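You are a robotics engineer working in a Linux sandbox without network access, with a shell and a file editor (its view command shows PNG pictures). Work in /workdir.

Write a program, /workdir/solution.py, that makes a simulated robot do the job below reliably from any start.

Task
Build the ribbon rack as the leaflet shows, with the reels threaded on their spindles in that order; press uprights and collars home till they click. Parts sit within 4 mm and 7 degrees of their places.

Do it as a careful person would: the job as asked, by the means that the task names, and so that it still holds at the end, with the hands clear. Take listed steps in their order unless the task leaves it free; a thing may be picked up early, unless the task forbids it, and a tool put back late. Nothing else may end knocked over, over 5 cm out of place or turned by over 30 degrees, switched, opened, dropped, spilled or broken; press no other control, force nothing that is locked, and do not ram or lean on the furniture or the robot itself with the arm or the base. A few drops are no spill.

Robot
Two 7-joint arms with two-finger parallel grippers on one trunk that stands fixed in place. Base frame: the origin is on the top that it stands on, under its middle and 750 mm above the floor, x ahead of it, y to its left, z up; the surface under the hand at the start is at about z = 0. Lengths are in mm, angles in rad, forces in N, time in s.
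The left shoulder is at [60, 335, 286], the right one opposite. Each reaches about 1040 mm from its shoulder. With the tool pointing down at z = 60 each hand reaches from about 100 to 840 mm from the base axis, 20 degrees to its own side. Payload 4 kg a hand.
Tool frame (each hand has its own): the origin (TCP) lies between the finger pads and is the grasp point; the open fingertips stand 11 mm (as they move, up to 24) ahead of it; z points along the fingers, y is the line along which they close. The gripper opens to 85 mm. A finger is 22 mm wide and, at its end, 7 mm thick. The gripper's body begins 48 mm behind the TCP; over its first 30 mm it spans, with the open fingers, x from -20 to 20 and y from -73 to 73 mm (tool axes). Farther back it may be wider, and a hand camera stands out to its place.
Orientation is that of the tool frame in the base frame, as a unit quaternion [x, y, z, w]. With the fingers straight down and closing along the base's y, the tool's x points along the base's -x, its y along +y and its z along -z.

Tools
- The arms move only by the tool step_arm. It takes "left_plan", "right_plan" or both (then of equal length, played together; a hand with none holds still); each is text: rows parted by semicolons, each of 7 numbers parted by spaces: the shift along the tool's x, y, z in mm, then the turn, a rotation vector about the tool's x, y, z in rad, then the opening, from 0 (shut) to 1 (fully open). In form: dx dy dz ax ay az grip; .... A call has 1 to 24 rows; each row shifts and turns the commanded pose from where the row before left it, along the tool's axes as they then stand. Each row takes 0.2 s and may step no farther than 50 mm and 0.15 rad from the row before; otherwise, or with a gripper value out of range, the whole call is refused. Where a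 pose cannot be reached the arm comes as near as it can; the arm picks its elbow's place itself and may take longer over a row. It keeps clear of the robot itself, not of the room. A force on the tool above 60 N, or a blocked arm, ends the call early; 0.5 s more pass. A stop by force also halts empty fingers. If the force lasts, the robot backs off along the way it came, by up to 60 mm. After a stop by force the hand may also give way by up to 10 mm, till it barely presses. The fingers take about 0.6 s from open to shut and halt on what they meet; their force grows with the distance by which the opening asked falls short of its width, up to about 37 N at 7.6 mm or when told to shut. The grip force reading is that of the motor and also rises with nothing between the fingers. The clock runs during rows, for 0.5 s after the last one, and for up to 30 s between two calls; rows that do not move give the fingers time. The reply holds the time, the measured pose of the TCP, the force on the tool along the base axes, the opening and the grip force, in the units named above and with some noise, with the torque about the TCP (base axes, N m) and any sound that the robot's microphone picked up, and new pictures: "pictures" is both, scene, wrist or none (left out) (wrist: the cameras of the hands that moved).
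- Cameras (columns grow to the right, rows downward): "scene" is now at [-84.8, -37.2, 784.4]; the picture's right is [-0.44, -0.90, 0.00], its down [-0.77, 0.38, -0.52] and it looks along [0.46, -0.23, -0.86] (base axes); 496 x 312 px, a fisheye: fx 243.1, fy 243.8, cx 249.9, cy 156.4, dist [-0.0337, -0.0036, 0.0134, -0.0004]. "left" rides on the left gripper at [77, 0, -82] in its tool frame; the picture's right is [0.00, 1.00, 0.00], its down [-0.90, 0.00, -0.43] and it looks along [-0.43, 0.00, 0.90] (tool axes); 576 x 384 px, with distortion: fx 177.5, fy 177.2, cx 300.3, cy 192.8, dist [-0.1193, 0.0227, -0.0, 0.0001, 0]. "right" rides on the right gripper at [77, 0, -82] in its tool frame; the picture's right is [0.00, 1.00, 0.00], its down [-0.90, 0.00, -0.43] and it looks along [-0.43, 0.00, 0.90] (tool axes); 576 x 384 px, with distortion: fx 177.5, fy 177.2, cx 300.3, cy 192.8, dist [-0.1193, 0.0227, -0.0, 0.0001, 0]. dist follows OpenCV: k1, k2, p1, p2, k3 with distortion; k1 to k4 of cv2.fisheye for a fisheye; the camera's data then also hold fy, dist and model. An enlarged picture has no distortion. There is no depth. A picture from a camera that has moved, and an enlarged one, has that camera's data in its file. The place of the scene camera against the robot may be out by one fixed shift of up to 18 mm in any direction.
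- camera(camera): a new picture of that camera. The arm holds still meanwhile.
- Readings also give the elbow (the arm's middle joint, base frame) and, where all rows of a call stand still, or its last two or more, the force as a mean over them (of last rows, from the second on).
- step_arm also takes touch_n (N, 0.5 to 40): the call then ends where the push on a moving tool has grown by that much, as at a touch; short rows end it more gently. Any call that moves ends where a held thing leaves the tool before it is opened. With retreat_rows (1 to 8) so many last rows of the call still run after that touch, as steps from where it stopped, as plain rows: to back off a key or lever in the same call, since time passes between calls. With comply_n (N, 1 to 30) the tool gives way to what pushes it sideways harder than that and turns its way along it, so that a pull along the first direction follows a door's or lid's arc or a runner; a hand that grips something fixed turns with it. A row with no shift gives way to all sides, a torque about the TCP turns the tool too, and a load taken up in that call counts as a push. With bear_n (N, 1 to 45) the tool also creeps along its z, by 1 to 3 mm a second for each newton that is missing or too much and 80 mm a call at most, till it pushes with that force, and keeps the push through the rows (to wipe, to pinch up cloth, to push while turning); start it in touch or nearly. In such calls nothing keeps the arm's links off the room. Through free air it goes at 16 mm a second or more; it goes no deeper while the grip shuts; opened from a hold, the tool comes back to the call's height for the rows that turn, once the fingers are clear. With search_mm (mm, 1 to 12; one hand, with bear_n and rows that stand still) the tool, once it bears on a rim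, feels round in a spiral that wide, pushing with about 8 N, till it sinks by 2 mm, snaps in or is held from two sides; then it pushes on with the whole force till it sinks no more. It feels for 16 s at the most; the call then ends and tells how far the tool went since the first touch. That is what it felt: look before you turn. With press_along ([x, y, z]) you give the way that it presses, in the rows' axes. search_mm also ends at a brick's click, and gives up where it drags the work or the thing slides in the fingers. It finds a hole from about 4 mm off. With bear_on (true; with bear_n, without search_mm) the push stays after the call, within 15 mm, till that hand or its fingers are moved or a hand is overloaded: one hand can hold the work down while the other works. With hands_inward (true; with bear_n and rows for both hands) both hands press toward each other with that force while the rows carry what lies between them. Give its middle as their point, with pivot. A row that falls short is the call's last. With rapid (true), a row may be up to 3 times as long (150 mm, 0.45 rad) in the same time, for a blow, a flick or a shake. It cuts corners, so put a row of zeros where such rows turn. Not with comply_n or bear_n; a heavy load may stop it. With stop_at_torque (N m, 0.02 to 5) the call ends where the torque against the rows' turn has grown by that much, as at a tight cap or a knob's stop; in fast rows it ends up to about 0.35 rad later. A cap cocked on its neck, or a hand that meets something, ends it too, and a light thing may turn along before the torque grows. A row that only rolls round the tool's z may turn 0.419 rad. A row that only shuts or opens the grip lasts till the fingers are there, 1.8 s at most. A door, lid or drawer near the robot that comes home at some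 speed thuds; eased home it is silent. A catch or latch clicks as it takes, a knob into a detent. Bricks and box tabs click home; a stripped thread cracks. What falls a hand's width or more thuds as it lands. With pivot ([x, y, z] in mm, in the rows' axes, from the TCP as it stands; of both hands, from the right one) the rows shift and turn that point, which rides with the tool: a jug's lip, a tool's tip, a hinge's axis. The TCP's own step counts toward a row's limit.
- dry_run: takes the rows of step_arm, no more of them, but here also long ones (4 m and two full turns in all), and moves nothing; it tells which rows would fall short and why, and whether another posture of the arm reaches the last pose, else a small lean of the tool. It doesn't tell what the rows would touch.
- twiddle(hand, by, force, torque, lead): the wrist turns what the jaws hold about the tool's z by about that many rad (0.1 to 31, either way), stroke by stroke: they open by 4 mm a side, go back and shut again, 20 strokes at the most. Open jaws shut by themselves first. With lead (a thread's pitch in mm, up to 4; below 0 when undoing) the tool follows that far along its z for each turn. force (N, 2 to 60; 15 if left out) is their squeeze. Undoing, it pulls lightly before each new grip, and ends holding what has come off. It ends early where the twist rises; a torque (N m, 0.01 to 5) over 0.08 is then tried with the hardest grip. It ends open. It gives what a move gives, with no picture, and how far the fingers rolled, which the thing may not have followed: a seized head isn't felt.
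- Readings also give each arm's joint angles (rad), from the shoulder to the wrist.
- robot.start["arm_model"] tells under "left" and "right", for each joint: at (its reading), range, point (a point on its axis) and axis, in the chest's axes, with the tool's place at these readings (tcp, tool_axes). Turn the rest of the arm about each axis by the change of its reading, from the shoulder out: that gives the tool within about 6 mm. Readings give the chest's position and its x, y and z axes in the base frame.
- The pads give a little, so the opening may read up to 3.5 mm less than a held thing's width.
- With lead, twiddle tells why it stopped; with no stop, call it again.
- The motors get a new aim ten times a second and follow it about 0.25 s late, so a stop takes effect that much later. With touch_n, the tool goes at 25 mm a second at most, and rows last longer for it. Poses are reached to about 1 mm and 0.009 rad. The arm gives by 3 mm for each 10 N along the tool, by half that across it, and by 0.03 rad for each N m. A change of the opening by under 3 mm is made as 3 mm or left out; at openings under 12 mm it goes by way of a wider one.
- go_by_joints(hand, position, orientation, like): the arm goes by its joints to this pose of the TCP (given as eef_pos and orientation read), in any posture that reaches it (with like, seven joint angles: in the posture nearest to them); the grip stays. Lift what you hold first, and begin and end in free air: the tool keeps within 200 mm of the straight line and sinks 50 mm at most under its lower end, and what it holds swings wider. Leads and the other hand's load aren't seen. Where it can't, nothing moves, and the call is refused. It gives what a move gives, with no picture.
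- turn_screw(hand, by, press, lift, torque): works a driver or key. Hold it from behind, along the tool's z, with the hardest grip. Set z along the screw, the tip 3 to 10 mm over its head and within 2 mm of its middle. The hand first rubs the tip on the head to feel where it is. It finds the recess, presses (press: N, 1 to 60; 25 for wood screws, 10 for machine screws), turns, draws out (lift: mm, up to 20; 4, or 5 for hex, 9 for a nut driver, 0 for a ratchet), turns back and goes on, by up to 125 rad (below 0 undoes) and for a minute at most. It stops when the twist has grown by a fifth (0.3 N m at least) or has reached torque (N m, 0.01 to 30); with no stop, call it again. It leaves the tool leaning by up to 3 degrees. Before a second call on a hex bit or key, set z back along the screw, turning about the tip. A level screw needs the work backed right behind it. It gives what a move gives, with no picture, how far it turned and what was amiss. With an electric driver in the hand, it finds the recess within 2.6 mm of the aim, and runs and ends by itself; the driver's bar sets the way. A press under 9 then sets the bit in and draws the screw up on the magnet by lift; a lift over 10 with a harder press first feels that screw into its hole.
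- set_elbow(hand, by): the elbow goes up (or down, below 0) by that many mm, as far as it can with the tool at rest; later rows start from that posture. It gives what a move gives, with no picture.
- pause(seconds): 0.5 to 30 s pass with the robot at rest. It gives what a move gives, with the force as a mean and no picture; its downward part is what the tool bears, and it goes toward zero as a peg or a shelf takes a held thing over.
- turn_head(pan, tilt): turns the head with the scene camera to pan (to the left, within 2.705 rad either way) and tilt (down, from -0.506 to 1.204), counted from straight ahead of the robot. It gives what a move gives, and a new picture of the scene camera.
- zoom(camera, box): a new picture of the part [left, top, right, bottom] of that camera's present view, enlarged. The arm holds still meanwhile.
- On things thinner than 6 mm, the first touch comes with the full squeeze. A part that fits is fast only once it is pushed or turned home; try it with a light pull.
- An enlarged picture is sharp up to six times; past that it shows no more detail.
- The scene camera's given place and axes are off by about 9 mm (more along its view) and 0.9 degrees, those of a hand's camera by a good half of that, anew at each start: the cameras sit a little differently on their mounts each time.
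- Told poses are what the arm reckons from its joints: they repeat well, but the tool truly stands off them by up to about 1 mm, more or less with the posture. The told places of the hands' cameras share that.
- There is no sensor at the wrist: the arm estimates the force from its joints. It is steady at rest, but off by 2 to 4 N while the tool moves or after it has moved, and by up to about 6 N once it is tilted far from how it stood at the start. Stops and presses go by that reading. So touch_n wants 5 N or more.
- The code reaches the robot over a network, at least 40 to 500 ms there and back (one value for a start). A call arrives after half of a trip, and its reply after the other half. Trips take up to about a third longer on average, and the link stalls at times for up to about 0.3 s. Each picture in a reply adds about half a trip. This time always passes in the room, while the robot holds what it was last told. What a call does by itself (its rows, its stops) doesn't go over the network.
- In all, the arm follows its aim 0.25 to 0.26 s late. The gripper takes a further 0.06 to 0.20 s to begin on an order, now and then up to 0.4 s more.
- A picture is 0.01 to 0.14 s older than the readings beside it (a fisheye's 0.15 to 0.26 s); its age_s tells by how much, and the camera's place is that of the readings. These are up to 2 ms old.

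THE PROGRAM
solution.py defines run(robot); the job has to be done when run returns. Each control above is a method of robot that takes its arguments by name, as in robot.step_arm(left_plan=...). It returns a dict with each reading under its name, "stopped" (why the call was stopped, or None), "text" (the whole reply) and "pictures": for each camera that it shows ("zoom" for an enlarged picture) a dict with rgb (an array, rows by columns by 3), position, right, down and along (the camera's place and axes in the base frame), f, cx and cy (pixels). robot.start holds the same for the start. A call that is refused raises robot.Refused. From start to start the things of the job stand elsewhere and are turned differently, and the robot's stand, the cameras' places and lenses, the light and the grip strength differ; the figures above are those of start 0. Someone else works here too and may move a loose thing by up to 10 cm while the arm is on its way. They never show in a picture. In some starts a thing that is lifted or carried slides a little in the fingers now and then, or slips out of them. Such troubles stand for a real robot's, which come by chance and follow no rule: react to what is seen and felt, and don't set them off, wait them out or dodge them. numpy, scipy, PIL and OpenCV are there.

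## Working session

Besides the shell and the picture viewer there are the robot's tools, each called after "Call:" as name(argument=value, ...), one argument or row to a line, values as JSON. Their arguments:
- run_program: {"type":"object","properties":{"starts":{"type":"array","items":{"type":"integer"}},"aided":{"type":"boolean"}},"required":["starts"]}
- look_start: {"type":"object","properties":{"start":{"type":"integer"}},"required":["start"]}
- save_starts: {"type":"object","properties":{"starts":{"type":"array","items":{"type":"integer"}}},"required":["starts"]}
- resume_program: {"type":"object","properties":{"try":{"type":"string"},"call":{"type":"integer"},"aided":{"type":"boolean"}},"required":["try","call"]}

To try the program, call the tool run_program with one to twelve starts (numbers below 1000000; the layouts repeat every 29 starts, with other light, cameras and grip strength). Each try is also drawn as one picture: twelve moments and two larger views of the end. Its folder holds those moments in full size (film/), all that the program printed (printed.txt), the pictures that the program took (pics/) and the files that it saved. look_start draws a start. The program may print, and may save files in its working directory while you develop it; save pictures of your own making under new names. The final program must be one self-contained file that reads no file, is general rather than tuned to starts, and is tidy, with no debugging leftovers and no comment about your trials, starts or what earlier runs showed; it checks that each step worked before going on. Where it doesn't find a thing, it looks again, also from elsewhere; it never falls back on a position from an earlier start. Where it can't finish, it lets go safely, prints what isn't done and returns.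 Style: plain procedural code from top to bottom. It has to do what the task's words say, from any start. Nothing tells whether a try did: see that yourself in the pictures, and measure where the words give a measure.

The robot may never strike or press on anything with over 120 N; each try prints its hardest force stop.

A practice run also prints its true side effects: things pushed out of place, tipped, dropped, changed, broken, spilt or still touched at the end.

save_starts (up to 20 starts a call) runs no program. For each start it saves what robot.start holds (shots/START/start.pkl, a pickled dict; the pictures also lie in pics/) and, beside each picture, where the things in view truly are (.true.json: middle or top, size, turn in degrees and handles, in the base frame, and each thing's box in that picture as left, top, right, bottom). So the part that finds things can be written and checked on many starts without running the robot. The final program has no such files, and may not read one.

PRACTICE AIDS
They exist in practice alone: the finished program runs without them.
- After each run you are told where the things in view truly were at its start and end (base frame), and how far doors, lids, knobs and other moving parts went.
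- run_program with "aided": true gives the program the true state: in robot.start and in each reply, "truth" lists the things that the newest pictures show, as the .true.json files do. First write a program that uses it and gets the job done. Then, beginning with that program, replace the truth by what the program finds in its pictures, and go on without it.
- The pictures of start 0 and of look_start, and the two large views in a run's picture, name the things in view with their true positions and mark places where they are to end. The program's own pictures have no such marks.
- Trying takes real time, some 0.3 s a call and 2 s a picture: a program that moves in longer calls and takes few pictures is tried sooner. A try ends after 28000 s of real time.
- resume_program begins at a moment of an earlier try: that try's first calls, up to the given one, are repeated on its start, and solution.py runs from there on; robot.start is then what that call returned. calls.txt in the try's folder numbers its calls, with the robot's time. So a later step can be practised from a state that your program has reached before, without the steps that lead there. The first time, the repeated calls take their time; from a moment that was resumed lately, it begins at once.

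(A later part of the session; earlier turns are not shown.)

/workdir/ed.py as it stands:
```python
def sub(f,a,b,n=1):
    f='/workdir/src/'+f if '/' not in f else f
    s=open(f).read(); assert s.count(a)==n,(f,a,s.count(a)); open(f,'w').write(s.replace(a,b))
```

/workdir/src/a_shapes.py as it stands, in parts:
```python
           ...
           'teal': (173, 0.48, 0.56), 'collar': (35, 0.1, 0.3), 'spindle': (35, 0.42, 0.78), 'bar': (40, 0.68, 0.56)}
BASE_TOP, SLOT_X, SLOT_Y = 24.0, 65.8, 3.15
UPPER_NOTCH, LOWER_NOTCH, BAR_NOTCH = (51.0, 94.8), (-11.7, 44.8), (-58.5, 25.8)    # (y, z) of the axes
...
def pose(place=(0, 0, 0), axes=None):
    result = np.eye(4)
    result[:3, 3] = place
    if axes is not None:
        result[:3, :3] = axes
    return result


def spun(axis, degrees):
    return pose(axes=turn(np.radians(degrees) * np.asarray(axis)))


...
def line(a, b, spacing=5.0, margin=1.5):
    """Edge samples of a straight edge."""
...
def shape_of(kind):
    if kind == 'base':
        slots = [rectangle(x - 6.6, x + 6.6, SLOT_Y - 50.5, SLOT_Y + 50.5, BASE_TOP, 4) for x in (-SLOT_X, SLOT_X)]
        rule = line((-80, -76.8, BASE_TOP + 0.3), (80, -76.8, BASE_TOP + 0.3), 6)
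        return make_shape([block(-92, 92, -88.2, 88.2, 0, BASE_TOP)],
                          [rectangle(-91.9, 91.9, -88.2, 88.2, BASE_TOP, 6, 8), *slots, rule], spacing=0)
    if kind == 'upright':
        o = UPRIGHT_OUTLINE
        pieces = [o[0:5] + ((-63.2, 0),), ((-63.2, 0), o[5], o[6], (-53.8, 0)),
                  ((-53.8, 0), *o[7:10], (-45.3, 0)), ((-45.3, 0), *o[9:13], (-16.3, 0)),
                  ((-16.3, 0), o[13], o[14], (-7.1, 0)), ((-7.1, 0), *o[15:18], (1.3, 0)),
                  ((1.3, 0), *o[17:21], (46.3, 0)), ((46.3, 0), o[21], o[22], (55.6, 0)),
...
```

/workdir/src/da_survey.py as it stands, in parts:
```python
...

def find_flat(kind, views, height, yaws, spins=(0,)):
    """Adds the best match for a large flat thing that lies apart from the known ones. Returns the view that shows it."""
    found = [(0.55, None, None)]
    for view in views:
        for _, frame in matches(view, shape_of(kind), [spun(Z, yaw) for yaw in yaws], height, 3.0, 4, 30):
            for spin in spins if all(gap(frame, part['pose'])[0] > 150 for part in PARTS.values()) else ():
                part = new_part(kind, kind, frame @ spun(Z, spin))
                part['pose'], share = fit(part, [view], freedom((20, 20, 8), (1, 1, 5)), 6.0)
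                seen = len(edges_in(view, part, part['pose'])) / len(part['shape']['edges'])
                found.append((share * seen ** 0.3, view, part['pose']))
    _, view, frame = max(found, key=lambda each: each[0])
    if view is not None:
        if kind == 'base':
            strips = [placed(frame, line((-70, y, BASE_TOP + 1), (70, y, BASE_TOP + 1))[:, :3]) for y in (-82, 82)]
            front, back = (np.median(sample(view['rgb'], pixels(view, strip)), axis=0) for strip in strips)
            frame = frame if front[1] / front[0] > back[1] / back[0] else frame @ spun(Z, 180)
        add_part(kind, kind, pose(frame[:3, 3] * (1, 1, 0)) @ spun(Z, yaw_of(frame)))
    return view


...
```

```bash
cd /workdir; python3 - <<'E'
exec(open('/tmp/e3.py').read())
sub('a_shapes.py',"BASE_TOP, SLOT_X, SLOT_Y = 24.0, 65.8, 3.15","BASE_TOP, SLOT_X, SLOT_Y, RULE_WIDTH = 24.0, 65.8, 3.15, 11.4")
sub('a_shapes.py',"rule = line((-80, -76.8, BASE_TOP + 0.3), (80, -76.8, BASE_TOP + 0.3), 6)","rule = line(*[(x, RULE_WIDTH - 88.2, BASE_TOP + 0.3) for x in (-80, 80)], 6)")
sub('da_survey.py',"def find_flat(kind, views, height, yaws, spins=(0,)):","def find_flat(kind, views, height, yaws, spins):")
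sub('da_survey.py',"""    found = [(0.55, None, None)]
""","""    found, shifts = [(0.55, None, None)], (0, -RULE_WIDTH, RULE_WIDTH) if kind == 'base' else (0,)
    variants = [spun(Z, spin) @ pose(shift * Y) for spin in spins for shift in shifts]
""")
sub('da_survey.py',"for spin in spins if all(","for variant in variants if all(")
sub('da_survey.py',"frame @ spun(Z, spin))\n                part['pose']","frame @ variant)\n                part['pose']")
E
sed -n 36,56p src/da_survey.py; cat src/b_motion.py
```

```text
def find_flat(kind, views, height, yaws, spins):
    """Adds the best match for a large flat thing that lies apart from the known ones. Returns the view that shows it."""
    found, shifts = [(0.55, None, None)], (0, -RULE_WIDTH, RULE_WIDTH) if kind == 'base' else (0,)
    variants = [spun(Z, spin) @ pose(shift * Y) for spin in spins for shift in shifts]
    for view in views:
        for _, frame in matches(view, shape_of(kind), [spun(Z, yaw) for yaw in yaws], height, 3.0, 4, 30):
            for variant in variants if all(gap(frame, part['pose'])[0] > 150 for part in PARTS.values()) else ():
                part = new_part(kind, kind, frame @ variant)
                part['pose'], share = fit(part, [view], freedom((20, 20, 8), (1, 1, 5)), 6.0)
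                seen = len(edges_in(view, part, part['pose'])) / len(part['shape']['edges'])
                found.append((share * seen ** 0.3, view, part['pose']))
    _, view, frame = max(found, key=lambda each: each[0])
    if view is not None:
        if kind == 'base':
            strips = [placed(frame, line((-70, y, BASE_TOP + 1), (70, y, BASE_TOP + 1))[:, :3]) for y in (-82, 82)]
            front, back = (np.median(sample(view['rgb'], pixels(view, strip)), axis=0) for strip in strips)
            frame = frame if front[1] / front[0] > back[1] / back[0] else frame @ spun(Z, 180)
        add_part(kind, kind, pose(frame[:3, 3] * (1, 1, 0)) @ spun(Z, yaw_of(frame)))
    return view


# ---------------------------------------------------------------- the arms

def reading(hand, what):
    return np.array(STATE['reply'][f'{hand}_{what}'], float)


def tool_pose(hand):
    return pose(reading(hand, 'eef_pos'), Rotation.from_quat(reading(hand, 'orientation')).as_matrix())


def other_hand(hand):
    return 'left' if hand == 'right' else 'right'


def arm_at(hand, joints):
    """Tool pose, Jacobian and the joints' places for these joint angles."""
    model = STATE['arms'][hand]
    axes, shift, points, lines = np.eye(3), STATE['chest'], np.empty((7, 3)), np.empty((7, 3))
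    for i, angle in enumerate(joints - model['at']):
        points[i], lines[i] = axes @ model['point'][i] + shift, axes @ model['axis'][i]
        axes = axes @ turn(model['axis'][i] * angle)
        shift = points[i] - axes @ model['point'][i]
    tool = pose(axes @ model['tcp'] + shift, axes @ model['tool_axes'].T)
    return tool, np.vstack([np.cross(lines, tool[:3, 3] - points).T, 300 * lines.T]), points


def follow(hand, joints, path):
    """The joint angles at the end of the path, taking least steps as the arm does; None where it would fall short."""
    low, high = STATE['arms'][hand]['range'].T
    spare = np.array([0.1, 0.1, 0.1, 0.2, 0.1, 0.05, 0.08])
    low, high = np.minimum(low + spare, joints - 0.01), np.maximum(high - spare, joints + 0.01)
    for goal in path:
        for _ in range(8):
            tool, jacobian, points = arm_at(hand, joints)
            error = np.r_[goal[:3, 3] - tool[:3, 3], 300 * cv2.Rodrigues(goal[:3, :3] @ tool[:3, :3].T)[0].ravel()]
            if np.linalg.norm(error) < 3:
                break
            step = jacobian.T @ np.linalg.solve(jacobian @ jacobian.T + 4 * np.eye(6), error)
            joints = joints + step * min(1, 0.2 / np.abs(step).max())
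        else:
            return None
        if (joints < low).any() or (joints > high).any() or not links_clear(hand, points):
            return None
    return joints


def links_clear(hand, points):
    """Whether upper arm, forearm and wrist keep off the table, the tall things, the trunk and the other shoulder."""
    t = np.linspace(0, 1, 8)[:, None]
    links = np.vstack([points[a] + t * (points[b] - points[a]) for a, b in ((2, 3), (3, 5), (5, 6))])
    posts = np.array([(-40, 0), STATE['shoulders'][other_hand(hand)][:2]])
    if links[:, 2].min() < 110 or np.linalg.norm(links[:, None, :2] - posts, axis=2).min() < 170:
        return False
    low = links[links[:, 2] < 340]
    return not len(low) or all(distance_to(part, low, 70) > 58 for part in PARTS.values()
                               if part['shape']['high'][2] > 100 and 'hand' not in part)


def between(start, goal, step=20.0, degrees=6.0, round_turns=0):
    """Poses from start (left out) to goal on a straight line; round_turns adds whole turns about the tool's z."""
    swung = pointed(start, goal[:3, 2])
    swing = turn_of(swung[:3, :3] @ start[:3, :3].T)
    roll = np.radians(yaw_of(inverse(swung) @ goal)) + 2 * np.pi * round_turns
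    way = goal[:3, 3] - start[:3, 3]
    count = int(max(np.linalg.norm(way) / step, np.degrees(np.hypot(roll, np.linalg.norm(swing))) / degrees)) + 1
    return [pose(start[:3, 3] + way * t, turn(swing * t) @ start[:3, :3] @ turn(roll * t * Z))
            for t in np.arange(1, count + 1) / count]


def clearance(path, opening, load=None, ignore=(), enough=25.0):
    """Least distance of the hand, and of a load (shape, pose in the tool), to the table and the parts on a path.

    Fingertips have to come close to what they pick from, so room above table, mats and base counts fourfold.
    """
    skin = hand_shape(round(opening))['skin']
    if load is not None:
        skin = np.vstack([skin, placed(load[1], load[0]['skin'])])
    path = np.array(path)
    points = (skin @ path[:, :3, :3].transpose(0, 2, 1) + path[:, None, :3, 3]).reshape(-1, 3)
    least = min(enough, 4 * points[:, 2].min())
    for part in PARTS.values():
        if least > 0 and part['name'] not in ignore and 'hand' not in part:
            corners = outline_of(part)
            low, high = corners.min(0) - least, corners.max(0) + least
            close = points[points[:, 2] < high[2]]
            close = close[((close[:, :2] > low[:2]) & (close[:, :2] < high[:2])).all(1)]
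            least = min(least, distance_to(part, close, least) * (4 if part['kind'] in ('mat', 'tray', 'base') else 1))
    return least


def load_of(hand):
    part = HANDS[hand]['held']
    return None if part is None else (part['shape'], part['in_hand'])


def grips(hand, part):
    width = reading(hand, 'gripper_width')
    return abs(width + 1.5 - grip_width(part)) < 4.5 and width > squeeze_for(part) + 1.5


def take_reply(reply):
    STATE['reply'] = reply
    for hand, state in HANDS.items():
        if state['held'] is not None:
            state['held']['pose'] = tool_pose(hand) @ state['held']['in_hand']
    heard = ' '.join(line for line in reply['text'].splitlines() if line.startswith('heard'))
    STATE['clicks'] += 'snap' in heard or 'click' in heard
    STATE['popped'] |= ' pop' in heard
    return reply['stopped']


def play(hand, path, **options):
    """Runs the poses as rows. Returns why it was stopped, or None."""
    state = HANDS[hand]
    size = -(-len(path) // -(-len(path) // 24))
    for first in range(0, len(path), size):
        start, rows = state['aim'], []
        for frame in path[first:first + size]:
            step = move_between(state['aim'], frame).reshape(2, 3) @ state['axes']
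            rows.append(' '.join(f'{v:.5f}' for v in (*step.ravel(), state['grip'])))
            state['aim'], state['axes'] = frame, state['axes'] @ turn(step[1])
        stopped = take_reply(STATE['robot'].step_arm(**{f'{hand}_plan': ';'.join(rows)}, **options))
        if stopped and 'touch_n' in options:
            way = unit(state['aim'][:3, 3] - start[:3, 3])
            state['aim'] = shifted(state['aim'], way * (way @ (reading(hand, 'eef_pos') - state['aim'][:3, 3])))
        elif stopped or 'out of reach' in STATE['reply']['text']:
            state['aim'], state['axes'], stopped = tool_pose(hand), tool_pose(hand)[:3, :3], stopped or 'out of reach'
        part = state['held']
        if part is not None and 85 * state['grip'] < grip_width(part) and not grips(hand, part):
            state['held'] = None
            lose(part)
            raise Trouble(f"the {part['name']} slipped out")
        if stopped and 'held thing left' in stopped:
            reached = np.argmin([sum(gap(state['aim'], frame)) for frame in path])
            return play(hand, between(state['aim'], path[reached]) + path[reached + 1:], **options)
        if stopped:
            return stopped
    return None


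def wait(hand, rows=1):
    play(hand, [HANDS[hand]['aim']] * rows)


def set_opening(hand, opening):
    HANDS[hand]['grip'] = min(1.0, opening / 85)
    wait(hand, 3)
    return float(reading(hand, 'gripper_width'))


def go_straight(hand, goal, step=20.0):
    stopped = play(hand, between(HANDS[hand]['aim'], goal, step))
    if stopped:
        raise Trouble(f'the {hand} hand was stopped: {stopped}')


def rise(hand, by):
    """Goes straight up, as far as it can."""
    if by > 1:
        play(hand, between(HANDS[hand]['aim'], shifted(HANDS[hand]['aim'], by * Z)))


def go_exactly(hand, goal):
    """Goes straight to the goal, and makes up for what the arm falls short by."""
    go_straight(hand, goal)
    if gap(tool_pose(hand), goal)[0] > 0.7:
        HANDS[hand]['aim'] = tool_pose(hand)
        go_straight(hand, goal)


def feel_to(hand, goal, force=6.0):
    """Goes straight to the goal, or till the tool touches. Returns how much of the way is left."""
    way = unit(goal[:3, 3] - HANDS[hand]['aim'][:3, 3])
    step = np.clip(gap(HANDS[hand]['aim'], goal)[0] / 23, 3, 10)
    play(hand, between(HANDS[hand]['aim'], goal, step), touch_n=force)
    return way @ (goal[:3, 3] - reading(hand, 'eef_pos'))


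def route(hand, joints, start, goal, opening, load):
    """A low free path up, across and down from start to goal, and the joint angles there; or None.

    A long load gets room to slide down in the fingers on the way.
    """
    at_ends, sag = clearance([start, goal], opening, load), 20 * (load is not None and load[0]['high'][2] > 50)
    lowest = max(start[2, 3], goal[2, 3])
    for round_turns in (0, 1, -1):
        if len(between(start, goal, 1e3, 10, round_turns)) > 38:
            continue
        for height in [None, *np.arange(lowest, max(lowest, 380) + 1, 25)]:
            first, second = (end if height is None else shifted(end, (height - end[2, 3]) * Z) for end in (start, goal))
            across = between(first, second, 28, 7.5, round_turns)
            needed, sunk = (min(16, at_ends - 0.5), across) if len(across) < 4 else (16, shifted(np.array(across), -sag * Z))
            if all(clearance(sunk[i::4], opening, load) > needed for i in range(min(4, len(across)))):
                path = [*between(start, first), *across, *between(second, goal)]
                path = [frame for before, frame in zip([start] + path, path) if max(gap(before, frame)) > 1e-3] or [goal]
                arrival = follow(hand, joints, path)
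                if arrival is not None and clearance(path, opening, load) > min(5, at_ends - 1):
                    return path, arrival
                if arrival is None and (height is not None and height > lowest + 60):
                    break
    return None


def opening_now(hand):
    state = HANDS[hand]
    return float(reading(hand, 'gripper_width')) if state['held'] is not None else 85 * state['grip']


def travel(hand, goal):
    """Goes to the goal through free air. Returns False, without moving, where there is no way."""
    state = HANDS[hand]
    found = route(hand, reading(hand, 'joint angles'), state['aim'], goal, opening_now(hand), load_of(hand))
    if found is None:
        return False
    stopped = play(hand, found[0])
    if stopped:
        raise Trouble(f'the {hand} hand was stopped: {stopped}')
    if gap(tool_pose(hand), goal)[0] > 1.2 or gap(tool_pose(hand), goal)[1] > 0.5:
        state['aim'] = tool_pose(hand)
        go_straight(hand, goal)
    return True


def park(hand):
    """Takes the hand aside, and gives the arm its usual posture again: elbow up and a little out."""
    state, side = HANDS[hand], 1 if hand == 'left' else -1
    goal = shifted(downward(side * 90), (440, side * 560, HIGH))
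    if gap(state['aim'], goal)[0] < 5 or state['held'] is not None:
        return
    if not travel(hand, goal) and not travel(hand, pointed(pose(goal[:3, 3], state['aim'][:3, :3]), -Z)):
        rise(hand, HIGH - state['aim'][2, 3])
    stopped = take_reply(STATE['robot'].go_by_joints(
        hand=hand, position=goal[:3, 3].tolist(), orientation=Rotation.from_matrix(goal[:3, :3]).as_quat().tolist(),
        like=[-1.15, 0.5, -0.85, 1.4, 0.38, 1.48, 1.75]))
    state['aim'] = tool_pose(hand) if stopped else goal
    state['axes'] = state['aim'][:3, :3]
    if stopped:
        raise Trouble(f'the {hand} arm was stopped: {stopped}')
```

```bash
cd /workdir; for r in 031_start116 026_start43 022_start7 020_start9; do echo == $r; n=$(grep -n -i "pop" runs/$r/log.txt | head -1 | cut -d: -f1); sed -n "$((n-7)),$((n+1))p" runs/$r/log.txt | sed 's/ q\[[^]]*\]//' | cut -c1-300; done
```

```text
== 031_start116
  320 step_arm right 15r  t633.2 p[482.8, -344.6, 102.1] e[ 0.3  0.5 -0.6] F[-1.2, -1.0, 2.4] w66.5 
[321 t633.2] fit 108 k125 c321 rest tray 0.91 d[ 1.9 -1.4 -0. ] r[-0.  -0.   0.2] at [ 541.5 -312.5   -0.6]
[321 t633.2] fit 109 k126 c321 rest upper roll 0.86 d[-1.2  0.3  0. ] r[ 0.4 -0.8  0. ] at [ 483.4 -278.5    8.2]
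  322 step_arm right 2r  t634.8 p[482.5, -313.5, 90.8] e[ 0.4  0.3 -0.7] F[-0.1, -1.0, 1.6] w66.5 
  323 step_arm right 12r {'touch_n': 6.0} t637.9 p[482.0, -280.7, 80.5] e[-0.2 -0.2 -0.3] F[0.1, -1.9, 1.8] w66.5 
  324 step_arm right 3r  t639.4 p[481.8, -280.8, 80.6] e[-0.4 -0.3 -0.2] F[-0.4, -2.7, 2.0] w54.0 
  325 step_arm right 6r  t641.3 p[482.6, -280.5, 111.4] e[0.4 0.  0.6] F[-0.3, -1.4, 0.6] w54.0 
  326 step_arm right 21r  t642.4 p[482.3, -280.3, 138.8] e[  76.4 -224.3  -21.3] F[-0.6, -1.5, 1.1] w47.2 heard: pop, thud, thud, thud, thud stopped in row 2 (right hand): the held thing left the tool; the commanded pose is now the measured one
[326 t642.4] TROUBLE the upper roll slipped out
== 026_start43
  313 step_arm right 1r  t596.1 p[498.4, -342.7, 103.4] e[ 0.8 -0.6  0.1] F[-3.2, 0.4, -1.7] w66.4 
[314 t596.1] fit 87 k98 c314 rest tray 0.88 d[ 1.3 -1.1  0. ] r[ 0.  -0.   0.5] at [ 540.5 -311.4   -0.4]
[314 t596.1] fit 88 k99 c314 rest upper roll 0.89 d[0.3 0.4 0. ] r[ 0.1 -0.3  0. ] at [ 481.1 -278.     8.6]
  315 step_arm right 2r  t597.3 p[490.6, -311.4, 92.5] e[ 0.2 -0.2  0.3] F[-2.2, -1.8, -2.4] w66.4 
  316 step_arm right 12r {'touch_n': 6.0} t600.3 p[482.1, -279.8, 81.5] e[ 0.3 -0.6  0.3] F[-2.2, -3.3, -2.1] w66.4 
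  317 step_arm right 3r  t601.7 p[482.2, -280.0, 81.6] e[ 0.4 -0.8  0.4] F[-2.1, -3.0, -1.7] w53.2 
  318 step_arm right 6r  t603.5 p[482.5, -280.2, 111.6] e[ 0.7 -1.   0.4] F[-1.3, -3.3, -3.8] w53.2 
  319 step_arm right 21r  t605.6 p[477.8, -267.1, 212.7] e[  46.7 -234.9   53. ] F[-2.2, -1.5, -1.1] w40.4 heard: pop, thud, thud, thud stops so far: 1, the hardest at 60 N stopped in row 8 (right hand): the force on the tool passed its limit at 60 N (the readings are from after the stop); the comma
[319 t605.6] TROUBLE the upper roll slipped out
== 022_start7
  277 step_arm right 15r  t556.5 p[463.6, -391.6, 102.4] e[-0.  -0.2 -0.5] F[2.2, -0.7, 0.3] w65.9 
[278 t556.5] fit 70 k82 c278 rest tray 0.91 d[ 1.4 -0.9 -0.1] r[-0.  0.  0.] at [ 541.3 -360.1   -0.5]
[278 t556.5] fit 71 k83 c278 rest upper roll 0.91 d[-0.1  0.9  0. ] r[ 0.7 -1.   0. ] at [ 482.5 -326.     8.2]
  279 step_arm right 2r  t558.1 p[471.9, -359.9, 90.9] e[-0.2  0.6 -0.3] F[-0.7, -2.4, 0.9] w65.9 
  280 step_arm right 12r {'touch_n': 6.0} t561.2 p[480.1, -328.5, 80.6] e[-0.7 -0.2 -0.2] F[0.8, -1.5, -1.5] w65.9 
  281 step_arm right 3r  t562.8 p[480.9, -328.7, 80.5] e[ 0.1 -0.4 -0.3] F[0.6, -2.8, -1.5] w53.8 
  282 step_arm right 6r  t564.7 p[480.4, -328.0, 110.9] e[-0.4  0.3  0.1] F[-1.3, -2.1, -1.1] w53.8 
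  283 step_arm right 21r  t568.7 p[431.4, -151.3, 210.1] e[ 16.3 -59.6  50.3] F[-2.5, 0.5, 0.8] w0.0 heard: pop, thud, thud, thud, thud stopped in row 15 (right hand): the held thing left the tool; the commanded pose is now the measured one
[283 t568.7] TROUBLE the upper roll slipped out
== 020_start9
  583 step_arm left 21r  t1249.7 p[427.0, -292.2, 128.4] e[-1.9  1.1 -2.1] F[0.1, -1.1, 2.1] w66.3 
  584 step_arm left 1r  t1250.6 p[429.1, -293.3, 130.2] e[ 0.2 -0.  -0.3] F[0.0, -1.1, 1.2] w66.3 
[585 t1250.6] fit 152 k181 c585 rest tray 0.97 d[ 1.  -0.2  0.3] r[ 0.  -0.1  0.4] at [ 539.7 -366.2    0.1]
[585 t1250.6] fit 153 k182 c585 rest lower roll 0.94 d[0.1 0.  0. ] r[ 0.2 -0.6  0. ] at [ 481.3 -328.6    9.1]
  586 step_arm left 2r  t1252.4 p[451.4, -309.3, 109.1] e[0.2 0.3 0.4] F[0.4, -2.0, 1.6] w66.3 
  587 step_arm left 12r {'touch_n': 6.0} t1255.5 p[474.4, -324.1, 87.4] e[-0.1  0.3  0.2] F[0.1, -2.1, 0.8] w66.3 
  588 step_arm left 3r  t1257.0 p[474.0, -324.1, 87.1] e[-0.5  0.3 -0.1] F[0.4, -2.4, 1.3] w53.6 
  589 step_arm left 6r  t1259.6 p[475.2, -324.9, 117.6] e[ 0.7 -0.5  0.4] F[0.5, -1.6, 4.1] w0.0 heard: pop, thud, thud, thud stopped in row 6 (left hand): the held thing left the tool; the commanded pose is now the measured one
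[589 t1259.6] TROUBLE the lower roll slipped out
```

```bash
cd /workdir; cat t39.py; python3 t39.py | cut -c1-170 | tail -50; grep -n "def squeeze_for" -A12 src/a_shapes.py; sed -n 262,285p src/a_shapes.py
```

```text
import glob,re
for f in sorted(glob.glob('runs/*/log.txt')):
    L=open(f).read().split('\n')
    for i,l in enumerate(L):
        if 'slipped out' in l and 'TROUBLE' in l and not any('TEST DROP' in x for x in L[max(0,i-4):i]):
            name=l.split('the ')[1].split(' slipped')[0]; p=L[i-1]
            st=next((x for x in L[i:] if ' stock ' in x),''); m=re.search("'"+name+r"': \((\[[^\]]*\]), (\d+)",st)
            print(f[5:-8],name,re.search(r'p\[[^\]]*\]',p).group(0),re.search(r'F\[[^\]]*\] w\S+',p).group(0),p.split(']')[-1][:62],'->',m and m.groups())
016_start11 upright 2 p[530.7, -221.7, 267.0] F[0.0, -1.2, -0.4] w0.0  heard: thud stopped in row 13 (right hand): the held thing le -> None
018_start12 upright 1 p[457.8, -252.9, 244.4] F[5.1, -2.8, -0.1] w0.0  heard: thud stopped in row 11 (right hand): the held thing le -> ('[475.0, -370.0, 8.0]', '82')
019_start13 bar p[607.1, -451.8, 61.5] F[0.8, 1.6, -2.0] w0.0  stopped in row 6 (right hand): the held thing left the tool;  -> ('[606.0, -462.0, 8.0]', '90')
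019_start13 bar p[605.1, -452.4, 135.0] F[1.1, 0.5, -1.3] w0.0  stopped in row 5 (right hand): the held thing left the tool;  -> ('[604.0, -462.0, 8.0]', '90')
019_start7 bar p[599.2, -233.0, 88.8] F[-0.6, -0.2, -1.9] w0.0  stopped in row 6 (right hand): the held thing left the tool;  -> ('[593.0, -275.0, 13.0]', '92')
019_start8 upper roll p[487.8, -278.4, 194.0] F[1.1, -0.2, -0.5] w0.0  heard: thud stopped in row 5 (right hand): the held thing lef -> None
020_start0 lower roll p[486.5, -35.6, 133.8] F[1.3, -1.5, 0.2] w0.0  stopped in row 1 (right hand): the held thing left the tool;  -> ('[467.0, -39.0, 69.0]', '90')
020_start14 lower roll p[486.2, -255.8, 157.8] F[1.6, 0.7, -0.8] w28.0  stopped in row 4 (left hand): the held thing left the tool; t -> None
020_start9 lower roll p[475.2, -324.9, 117.6] F[0.5, -1.6, 4.1] w0.0  heard: pop, thud, thud, thud stopped in row 6 (left hand): th -> None
021_start0 blue p[615.5, 121.8, 95.5] F[3.8, 0.8, -0.2] w11.1  stopped in row 5 (left hand): the held thing left the tool; t -> ('[643.0, 182.0, 17.0]', '0')
021_start10 collar 1 p[512.1, -280.6, 217.4] F[0.8, 1.0, 1.2] w0.0  heard: thud stopped in row 12 (right hand): the held thing le -> None
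021_start3 lower roll p[597.8, -28.6, 140.8] F[-1.0, 1.8, -0.7] w47.9   -> ('[585.0, -56.0, 69.0]', '90')
022_start13 red p[402.5, 210.0, 189.5] F[0.0, 0.3, -0.2] w0.0  heard: thud stopped in row 8 (left hand): the held thing left -> ('[393.0, 203.0, 15.0]', '9')
022_start5 upright 2 p[465.7, -404.4, 254.7] F[0.0, -0.3, 1.4] w0.0  heard: thud stopped in row 8 (right hand): the held thing lef -> ('[483.0, -404.0, 70.0]', '0')
022_start5 purple p[451.7, 90.0, 192.7] F[-0.1, -0.5, 1.0] w0.0  heard: thud stopped in row 8 (left hand): the held thing left -> ('[448.0, 107.0, 20.0]', '0')
022_start5 purple p[454.4, 65.3, 194.1] F[-0.3, 1.9, -0.7] w14.3  heard: thud stopped in row 9 (left hand): the held thing left -> ('[450.0, 105.0, 21.0]', '0')
022_start7 upper roll p[431.4, -151.3, 210.1] F[-2.5, 0.5, 0.8] w0.0  heard: pop, thud, thud, thud, thud stopped in row 15 (right h -> None
023_start35 upright 2 p[465.1, -504.4, 217.3] F[-0.4, -0.2, -0.8] w0.0  stopped in row 6 (right hand): the held thing left the tool;  -> ('[483.0, -505.0, 70.0]', '0')
024_start21 bar p[616.4, -358.0, 64.5] F[-0.4, -2.0, 0.6] w0.0  stopped in row 5 (right hand): the held thing left the tool;  -> ('[647.0, -344.0, 13.0]', '92')
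024_start21 bar p[597.2, -270.6, 130.9] F[1.4, -1.8, 1.5] w0.0  stopped in row 18 (right hand): the held thing left the tool; -> ('[593.0, -306.0, 16.0]', '90')
026_start43 upper roll p[477.8, -267.1, 212.7] F[-2.2, -1.5, -1.1] w40.4  heard: pop, thud, thud, thud stops so far: 1, the hardest at  -> None
026_start45 teal p[535.6, 183.5, 192.7] F[1.1, 2.8, -0.6] w7.0  heard: thud stopped in row 9 (left hand): the held thing left -> ('[540.0, 209.0, 20.0]', '0')
026_start45 bar p[654.1, -327.5, 137.6] F[-0.2, 0.1, -0.4] w0.0  stopped in row 4 (right hand): the held thing left the tool;  -> ('[670.0, -350.0, 12.0]', '87')
026_start53 upright 2 p[466.0, -404.0, 188.2] F[1.0, 1.0, 0.0] w0.0  stopped in row 4 (right hand): the held thing left the tool;  -> ('[484.0, -404.0, 70.0]', '0')
026_start53 bar p[598.4, -366.2, 132.2] F[-0.3, -2.1, -0.4] w0.0  stopped in row 4 (right hand): the held thing left the tool;  -> ('[599.0, -367.0, 13.0]', '89')
027_start43 teal p[534.9, 217.7, 192.2] F[-1.8, 1.6, -1.9] w6.8  heard: thud stopped in row 8 (left hand): the held thing left -> ('[534.0, 211.0, 21.0]', '0')
027_start7 blue p[696.6, 151.0, 58.0] F[-0.2, 0.2, -1.8] w30.4  stopped in row 5 (left hand): the held thing left the tool; t -> ('[702.0, 146.0, 10.0]', '0')
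028_start12 blue p[608.7, 96.1, 100.2] F[-0.7, 0.3, 1.2] w0.0  stopped in row 6 (left hand): the held thing left the tool; t -> ('[628.0, 127.0, 19.0]', '0')
028_start12 blue p[627.6, 136.6, 64.4] F[-0.3, 0.4, -0.1] w15.1  stopped in row 6 (left hand): the held thing left the tool; t -> ('[627.0, 127.0, 18.0]', '0')
028_start12 collar 1 p[596.5, -303.1, 63.7] F[2.6, 0.2, 0.1] w0.0  stopped in row 5 (right hand): the held thing left the tool;  -> ('[597.0, -302.0, 13.0]', '0')
028_start2 collar 1 p[574.2, -217.5, 63.0] F[-0.2, -0.8, 0.5] w0.0  stopped in row 6 (right hand): the held thing left the tool;  -> ('[574.0, -216.0, 13.0]', '0')
028_start4 pink p[532.1, 250.0, 193.3] F[0.3, -2.8, 3.0] w0.0  heard: thud stopped in row 10 (left hand): the held thing lef -> ('[541.0, 293.0, 21.0]', '0')
028_start5 pink p[577.7, 315.0, 184.0] F[2.1, 2.2, 0.9] w0.0  heard: thud stopped in row 7 (left hand): the held thing left -> ('[583.0, 308.0, 21.0]', '0')
029_start2 teal p[523.6, 88.2, 193.2] F[0.5, 0.6, -2.1] w0.0  heard: thud stopped in row 12 (left hand): the held thing lef -> ('[529.0, 126.0, 20.0]', '0')
031_start116 upper roll p[482.3, -280.3, 138.8] F[-0.6, -1.5, 1.1] w47.2  heard: pop, thud, thud, thud, thud stopped in row 2 (right ha -> None
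031_start119 blue p[615.5, 205.2, 124.6] F[-2.1, -0.3, -1.8] w3.2  stopped in row 4 (left hand): the held thing left the tool; t -> ('[618.0, 197.0, 18.0]', '0')
031_start119 bar p[694.0, -306.0, 60.3] F[0.7, -1.1, 2.1] w0.0  stopped in row 6 (right hand): the held thing left the tool;  -> ('[688.0, -296.0, 12.0]', '87')
395:def squeeze_for(part):
396-    """The opening to ask for in holding the part. A roll is held gently, and so that no finger can get between its reels."""
397-    return grip_width(part) - 4.5 if part['kind'] in ROLLS else 0.0
398-
399-
400-def distances_to(part, points, reach=5.0):
401-    """The distance from each point to the part, as far as reach; below zero inside it."""
402-    shape, planes = part['shape'], part['shape']['planes']
403-    local = placed(inverse(part['pose']), points)
404-    close = ((local > shape['low'] - reach) & (local < shape['high'] + reach)).all(1)
405-    distances = np.full(len(local), float(reach))
406-    distances[close] = (planes[..., :3] @ local[close].T + planes[..., 3:]).max(1).min(0)
407-    return distances
    if kind in ROLLS:
        joints = np.linspace(FLANGE_HIGH + 2, SHOULDER - 0.3, len(ROLLS[kind]) + 1)
        return turned_shape(((4, 0, FLANGE_LOW), (16, FLANGE_LOW, FLANGE_HIGH), (27.2, joints[0], joints[-1]),
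                             (15.85, SHOULDER, SHOULDER + 10), (4, SHOULDER + 10, SPINDLE_TIP)),
                            ((3.5, 0, 14), (15.4, FLANGE_LOW, 32), (15.4, FLANGE_HIGH, 32), *[(27, z, 40) for z in joints],
                             (15.8, SHOULDER, 36), (15.8, SHOULDER + 10, 36), (4, SPINDLE_TIP - 0.7, 18)))
    if kind in OPEN_ROLLS:
        bare, reels = shape_of('spindle'), OPEN_ROLLS[kind]
        joints = FLANGE_HIGH + 1 + np.arange(len(reels) + 1) * reel_width(reels[0])
        return make_shape([*bare['pieces'], drum(27.2, joints[0], joints[-1])],
                          [bare['edges'], *[ring(27, z, 40) for z in joints]], bare['rods'])
    half = reel_width(kind) / 2
    rings = [(r, z, n) for z in (-half, half) for r, n in ((27, 48), (11, 24), (5.9, 16))]
    return turned_shape(((27.2, -half, half),), rings)


def fingertip(opening):
    """How far the fingertips stand ahead of the TCP."""
    return np.sqrt(57.5 ** 2 - (opening / 2 - 5.7) ** 2) - 33.5


@lru_cache(maxsize=None)
def hand_shape(opening):
    tip, half = fingertip(opening), opening / 2
```

```bash
cd /workdir; sed -n 285,394p src/a_shapes.py; cat runs/031_start116/printed.txt | cut -c1-200 | head; ls runs/031_start116/film runs/031_start116/pics | head -30; python3 sh2.py 2 1.2 031_start116:109 031_start121:100,101,102,103,104
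```

```text
    tip, half = fingertip(opening), opening / 2
    swing = np.arcsin(37 / 57.5) - np.arcsin((half - 5.7) / 57.5) - 0.12
    crank_y, crank_z = 30.6 + 31.7 * np.cos(swing), 31.7 * np.sin(swing) - 89
    pieces = []
    for side in ((1, 1, 1), (1, -1, 1)):
        pieces += [block(-11, 11, half, half + 7.5, tip - 38, tip) * side,
                   slab(((half + 7, tip - 6), (half + 12, tip - 6), (half + 14.5, tip - 13), (half + 14.5, tip - 40),
                         (half + 7, tip - 40)), 10) * side,
                   slab(((half + 1, tip - 38), (half + 14.5, tip - 38), (half + 29, tip - 45), (half + 33, tip - 51),
                         (crank_y + 7, crank_z), (crank_y + 2, crank_z - 7), (30, -98), (7, -86)), 19.5) * side]
    camera = np.array([(x, y, z) for y in (-14, 14) for x, z in ((64, -91), (85, -81), (99, -110), (76, -121))], float)
    pieces += [block(-20, 20, -24, 24, -98, -48), drum(38, -200, -96), camera, block(30, 72, -8, 8, -130, -105),
               block(30, 79, -47, 47, -182, -129), block(-55, -30, -14, 14, -127, -81)]
    return make_shape(pieces, spacing=6)


# ---------------------------------------------------------------- parts

def new_part(name, kind, frame, on=None):
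    """A part at this pose, maybe seated in another. Its seats are where it is looked for first, should it get lost."""
    return {'name': name, 'kind': kind, 'shape': shape_of(kind), 'pose': frame, 'on': on, 'doubts': 0,
            'seats': seats_at(frame, on)}


def seats_at(frame, on):
    return [] if on is None else [(on, inverse(on['pose']) @ frame)]


def add_part(name, kind, frame, on=None):
    PARTS[name] = new_part(name, kind, frame, on)
    return PARTS[name]


def release(part, on):
    part.pop('hand', None)
    part.pop('in_hand', None)
    part['on'] = on


def lose(part):
    LOST[part['name']] = PARTS.pop(part['name'], part)
    part['last_seen'] = centre_of(part)
    release(part, None)
    for reel in unpack(part):
        lose(reel)


def pack(spindle, colours):
    """Lets a lying spindle count as one part with those of its reels that it passes through."""
    for reel in [PARTS[colour] for colour in colours if colour in PARTS and spindle['name'] in PARTS and can_roll(spindle)]:
        if distance_to(spindle, [centre_of(reel)]) < 2:
            del PARTS[reel['name']]
            spindle.update(kind=f"spindle with reels up to {reel['name']}",
                           shape=united(spindle['shape'], [(reel['shape'], inverse(spindle['pose']) @ reel['pose'])]))


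def unpack(part):
    """Lets the loose reels on a spindle count as parts of their own again. Returns them."""
    reels = [add_part(colour, colour, part['pose'] @ reel_seat(colour), part) for colour in OPEN_ROLLS.get(part['kind'], ())]
    if reels:
        part.update(kind='spindle', shape=shape_of('spindle'))
    return reels


def find(part, frame, on):
    PARTS[part['name']] = LOST.pop(part['name'])
    part.update(pose=frame, on=on, doubts=0)


def move_part(part, frame):
    """Gives the part a new pose, and takes along what sits in it."""
    for other in PARTS.values():
        if other['on'] is part:
            move_part(other, frame @ inverse(part['pose']) @ other['pose'])
    part['pose'] = frame


def middle_of(shape):
    return (shape['low'] + shape['high']) / 2


def is_small(part):
    return part['kind'] not in ('base', 'rack', 'tray', 'mat', 'leaflet')


def is_disc(part):
    return part['kind'] in ('collar', *UPPER_REELS, *LOWER_REELS)


def centre_of(part):
    return placed(part['pose'], middle_of(part['shape']))


def can_roll(part):
    return part['kind'] != 'upright' and abs(part['pose'][2, 2]) < 0.7


def is_flat(part):
    """Whether this is an upright that lies on its face or has been taken up so, by its edges."""
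    if part['kind'] != 'upright':
        return False
    return abs(part['in_hand'][1, 0]) < 0.7 if 'in_hand' in part else abs(part['pose'][2, 0]) > 0.7


def grip_width(part):
    if part['kind'] in OPEN_ROLLS:
        return 8.0
    return {'upright': 70.0 if is_flat(part) else 12.0, 'spindle': 10.0, 'bar': 8.0, 'collar': 31.5}.get(part['kind'], 54.0)


Looking again: the red is not where it was.
Looking again: the upper roll slipped out.
Looking again: the spindle 2 is not to be seen.
Looking again: the spindle 2 is not to be seen.
Looking again: the spindle 2 is not to be seen.
Looking again: the spindle 2 is not to be seen.
Looking again: the spindle 2 is not to be seen.
Looking again: the spindle 2 is not to be seen.
Looking again: the spindle 2 is not to be seen.
Looking again: the spindle 2 is not to be seen.
runs/031_start116/film:
00_0s.png
01_94s.png
02_219s.png
03_430s.png
04_853s.png
05_1201s.png
06_1687s.png
07_2305s.png
08_3151s.png
09_3683s.png
10_4314s.png
11_4920s.png

runs/031_start116/pics:
000_left.json
000_left.png
000_right.json
000_right.png
000_scene.json
000_scene.png
010_zoom.json
010_zoom.png
015_zoom.json
015_zoom.png
019_zoom.json
019_zoom.png
022_zoom.json
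022_zoom.png
025_zoom.json
```

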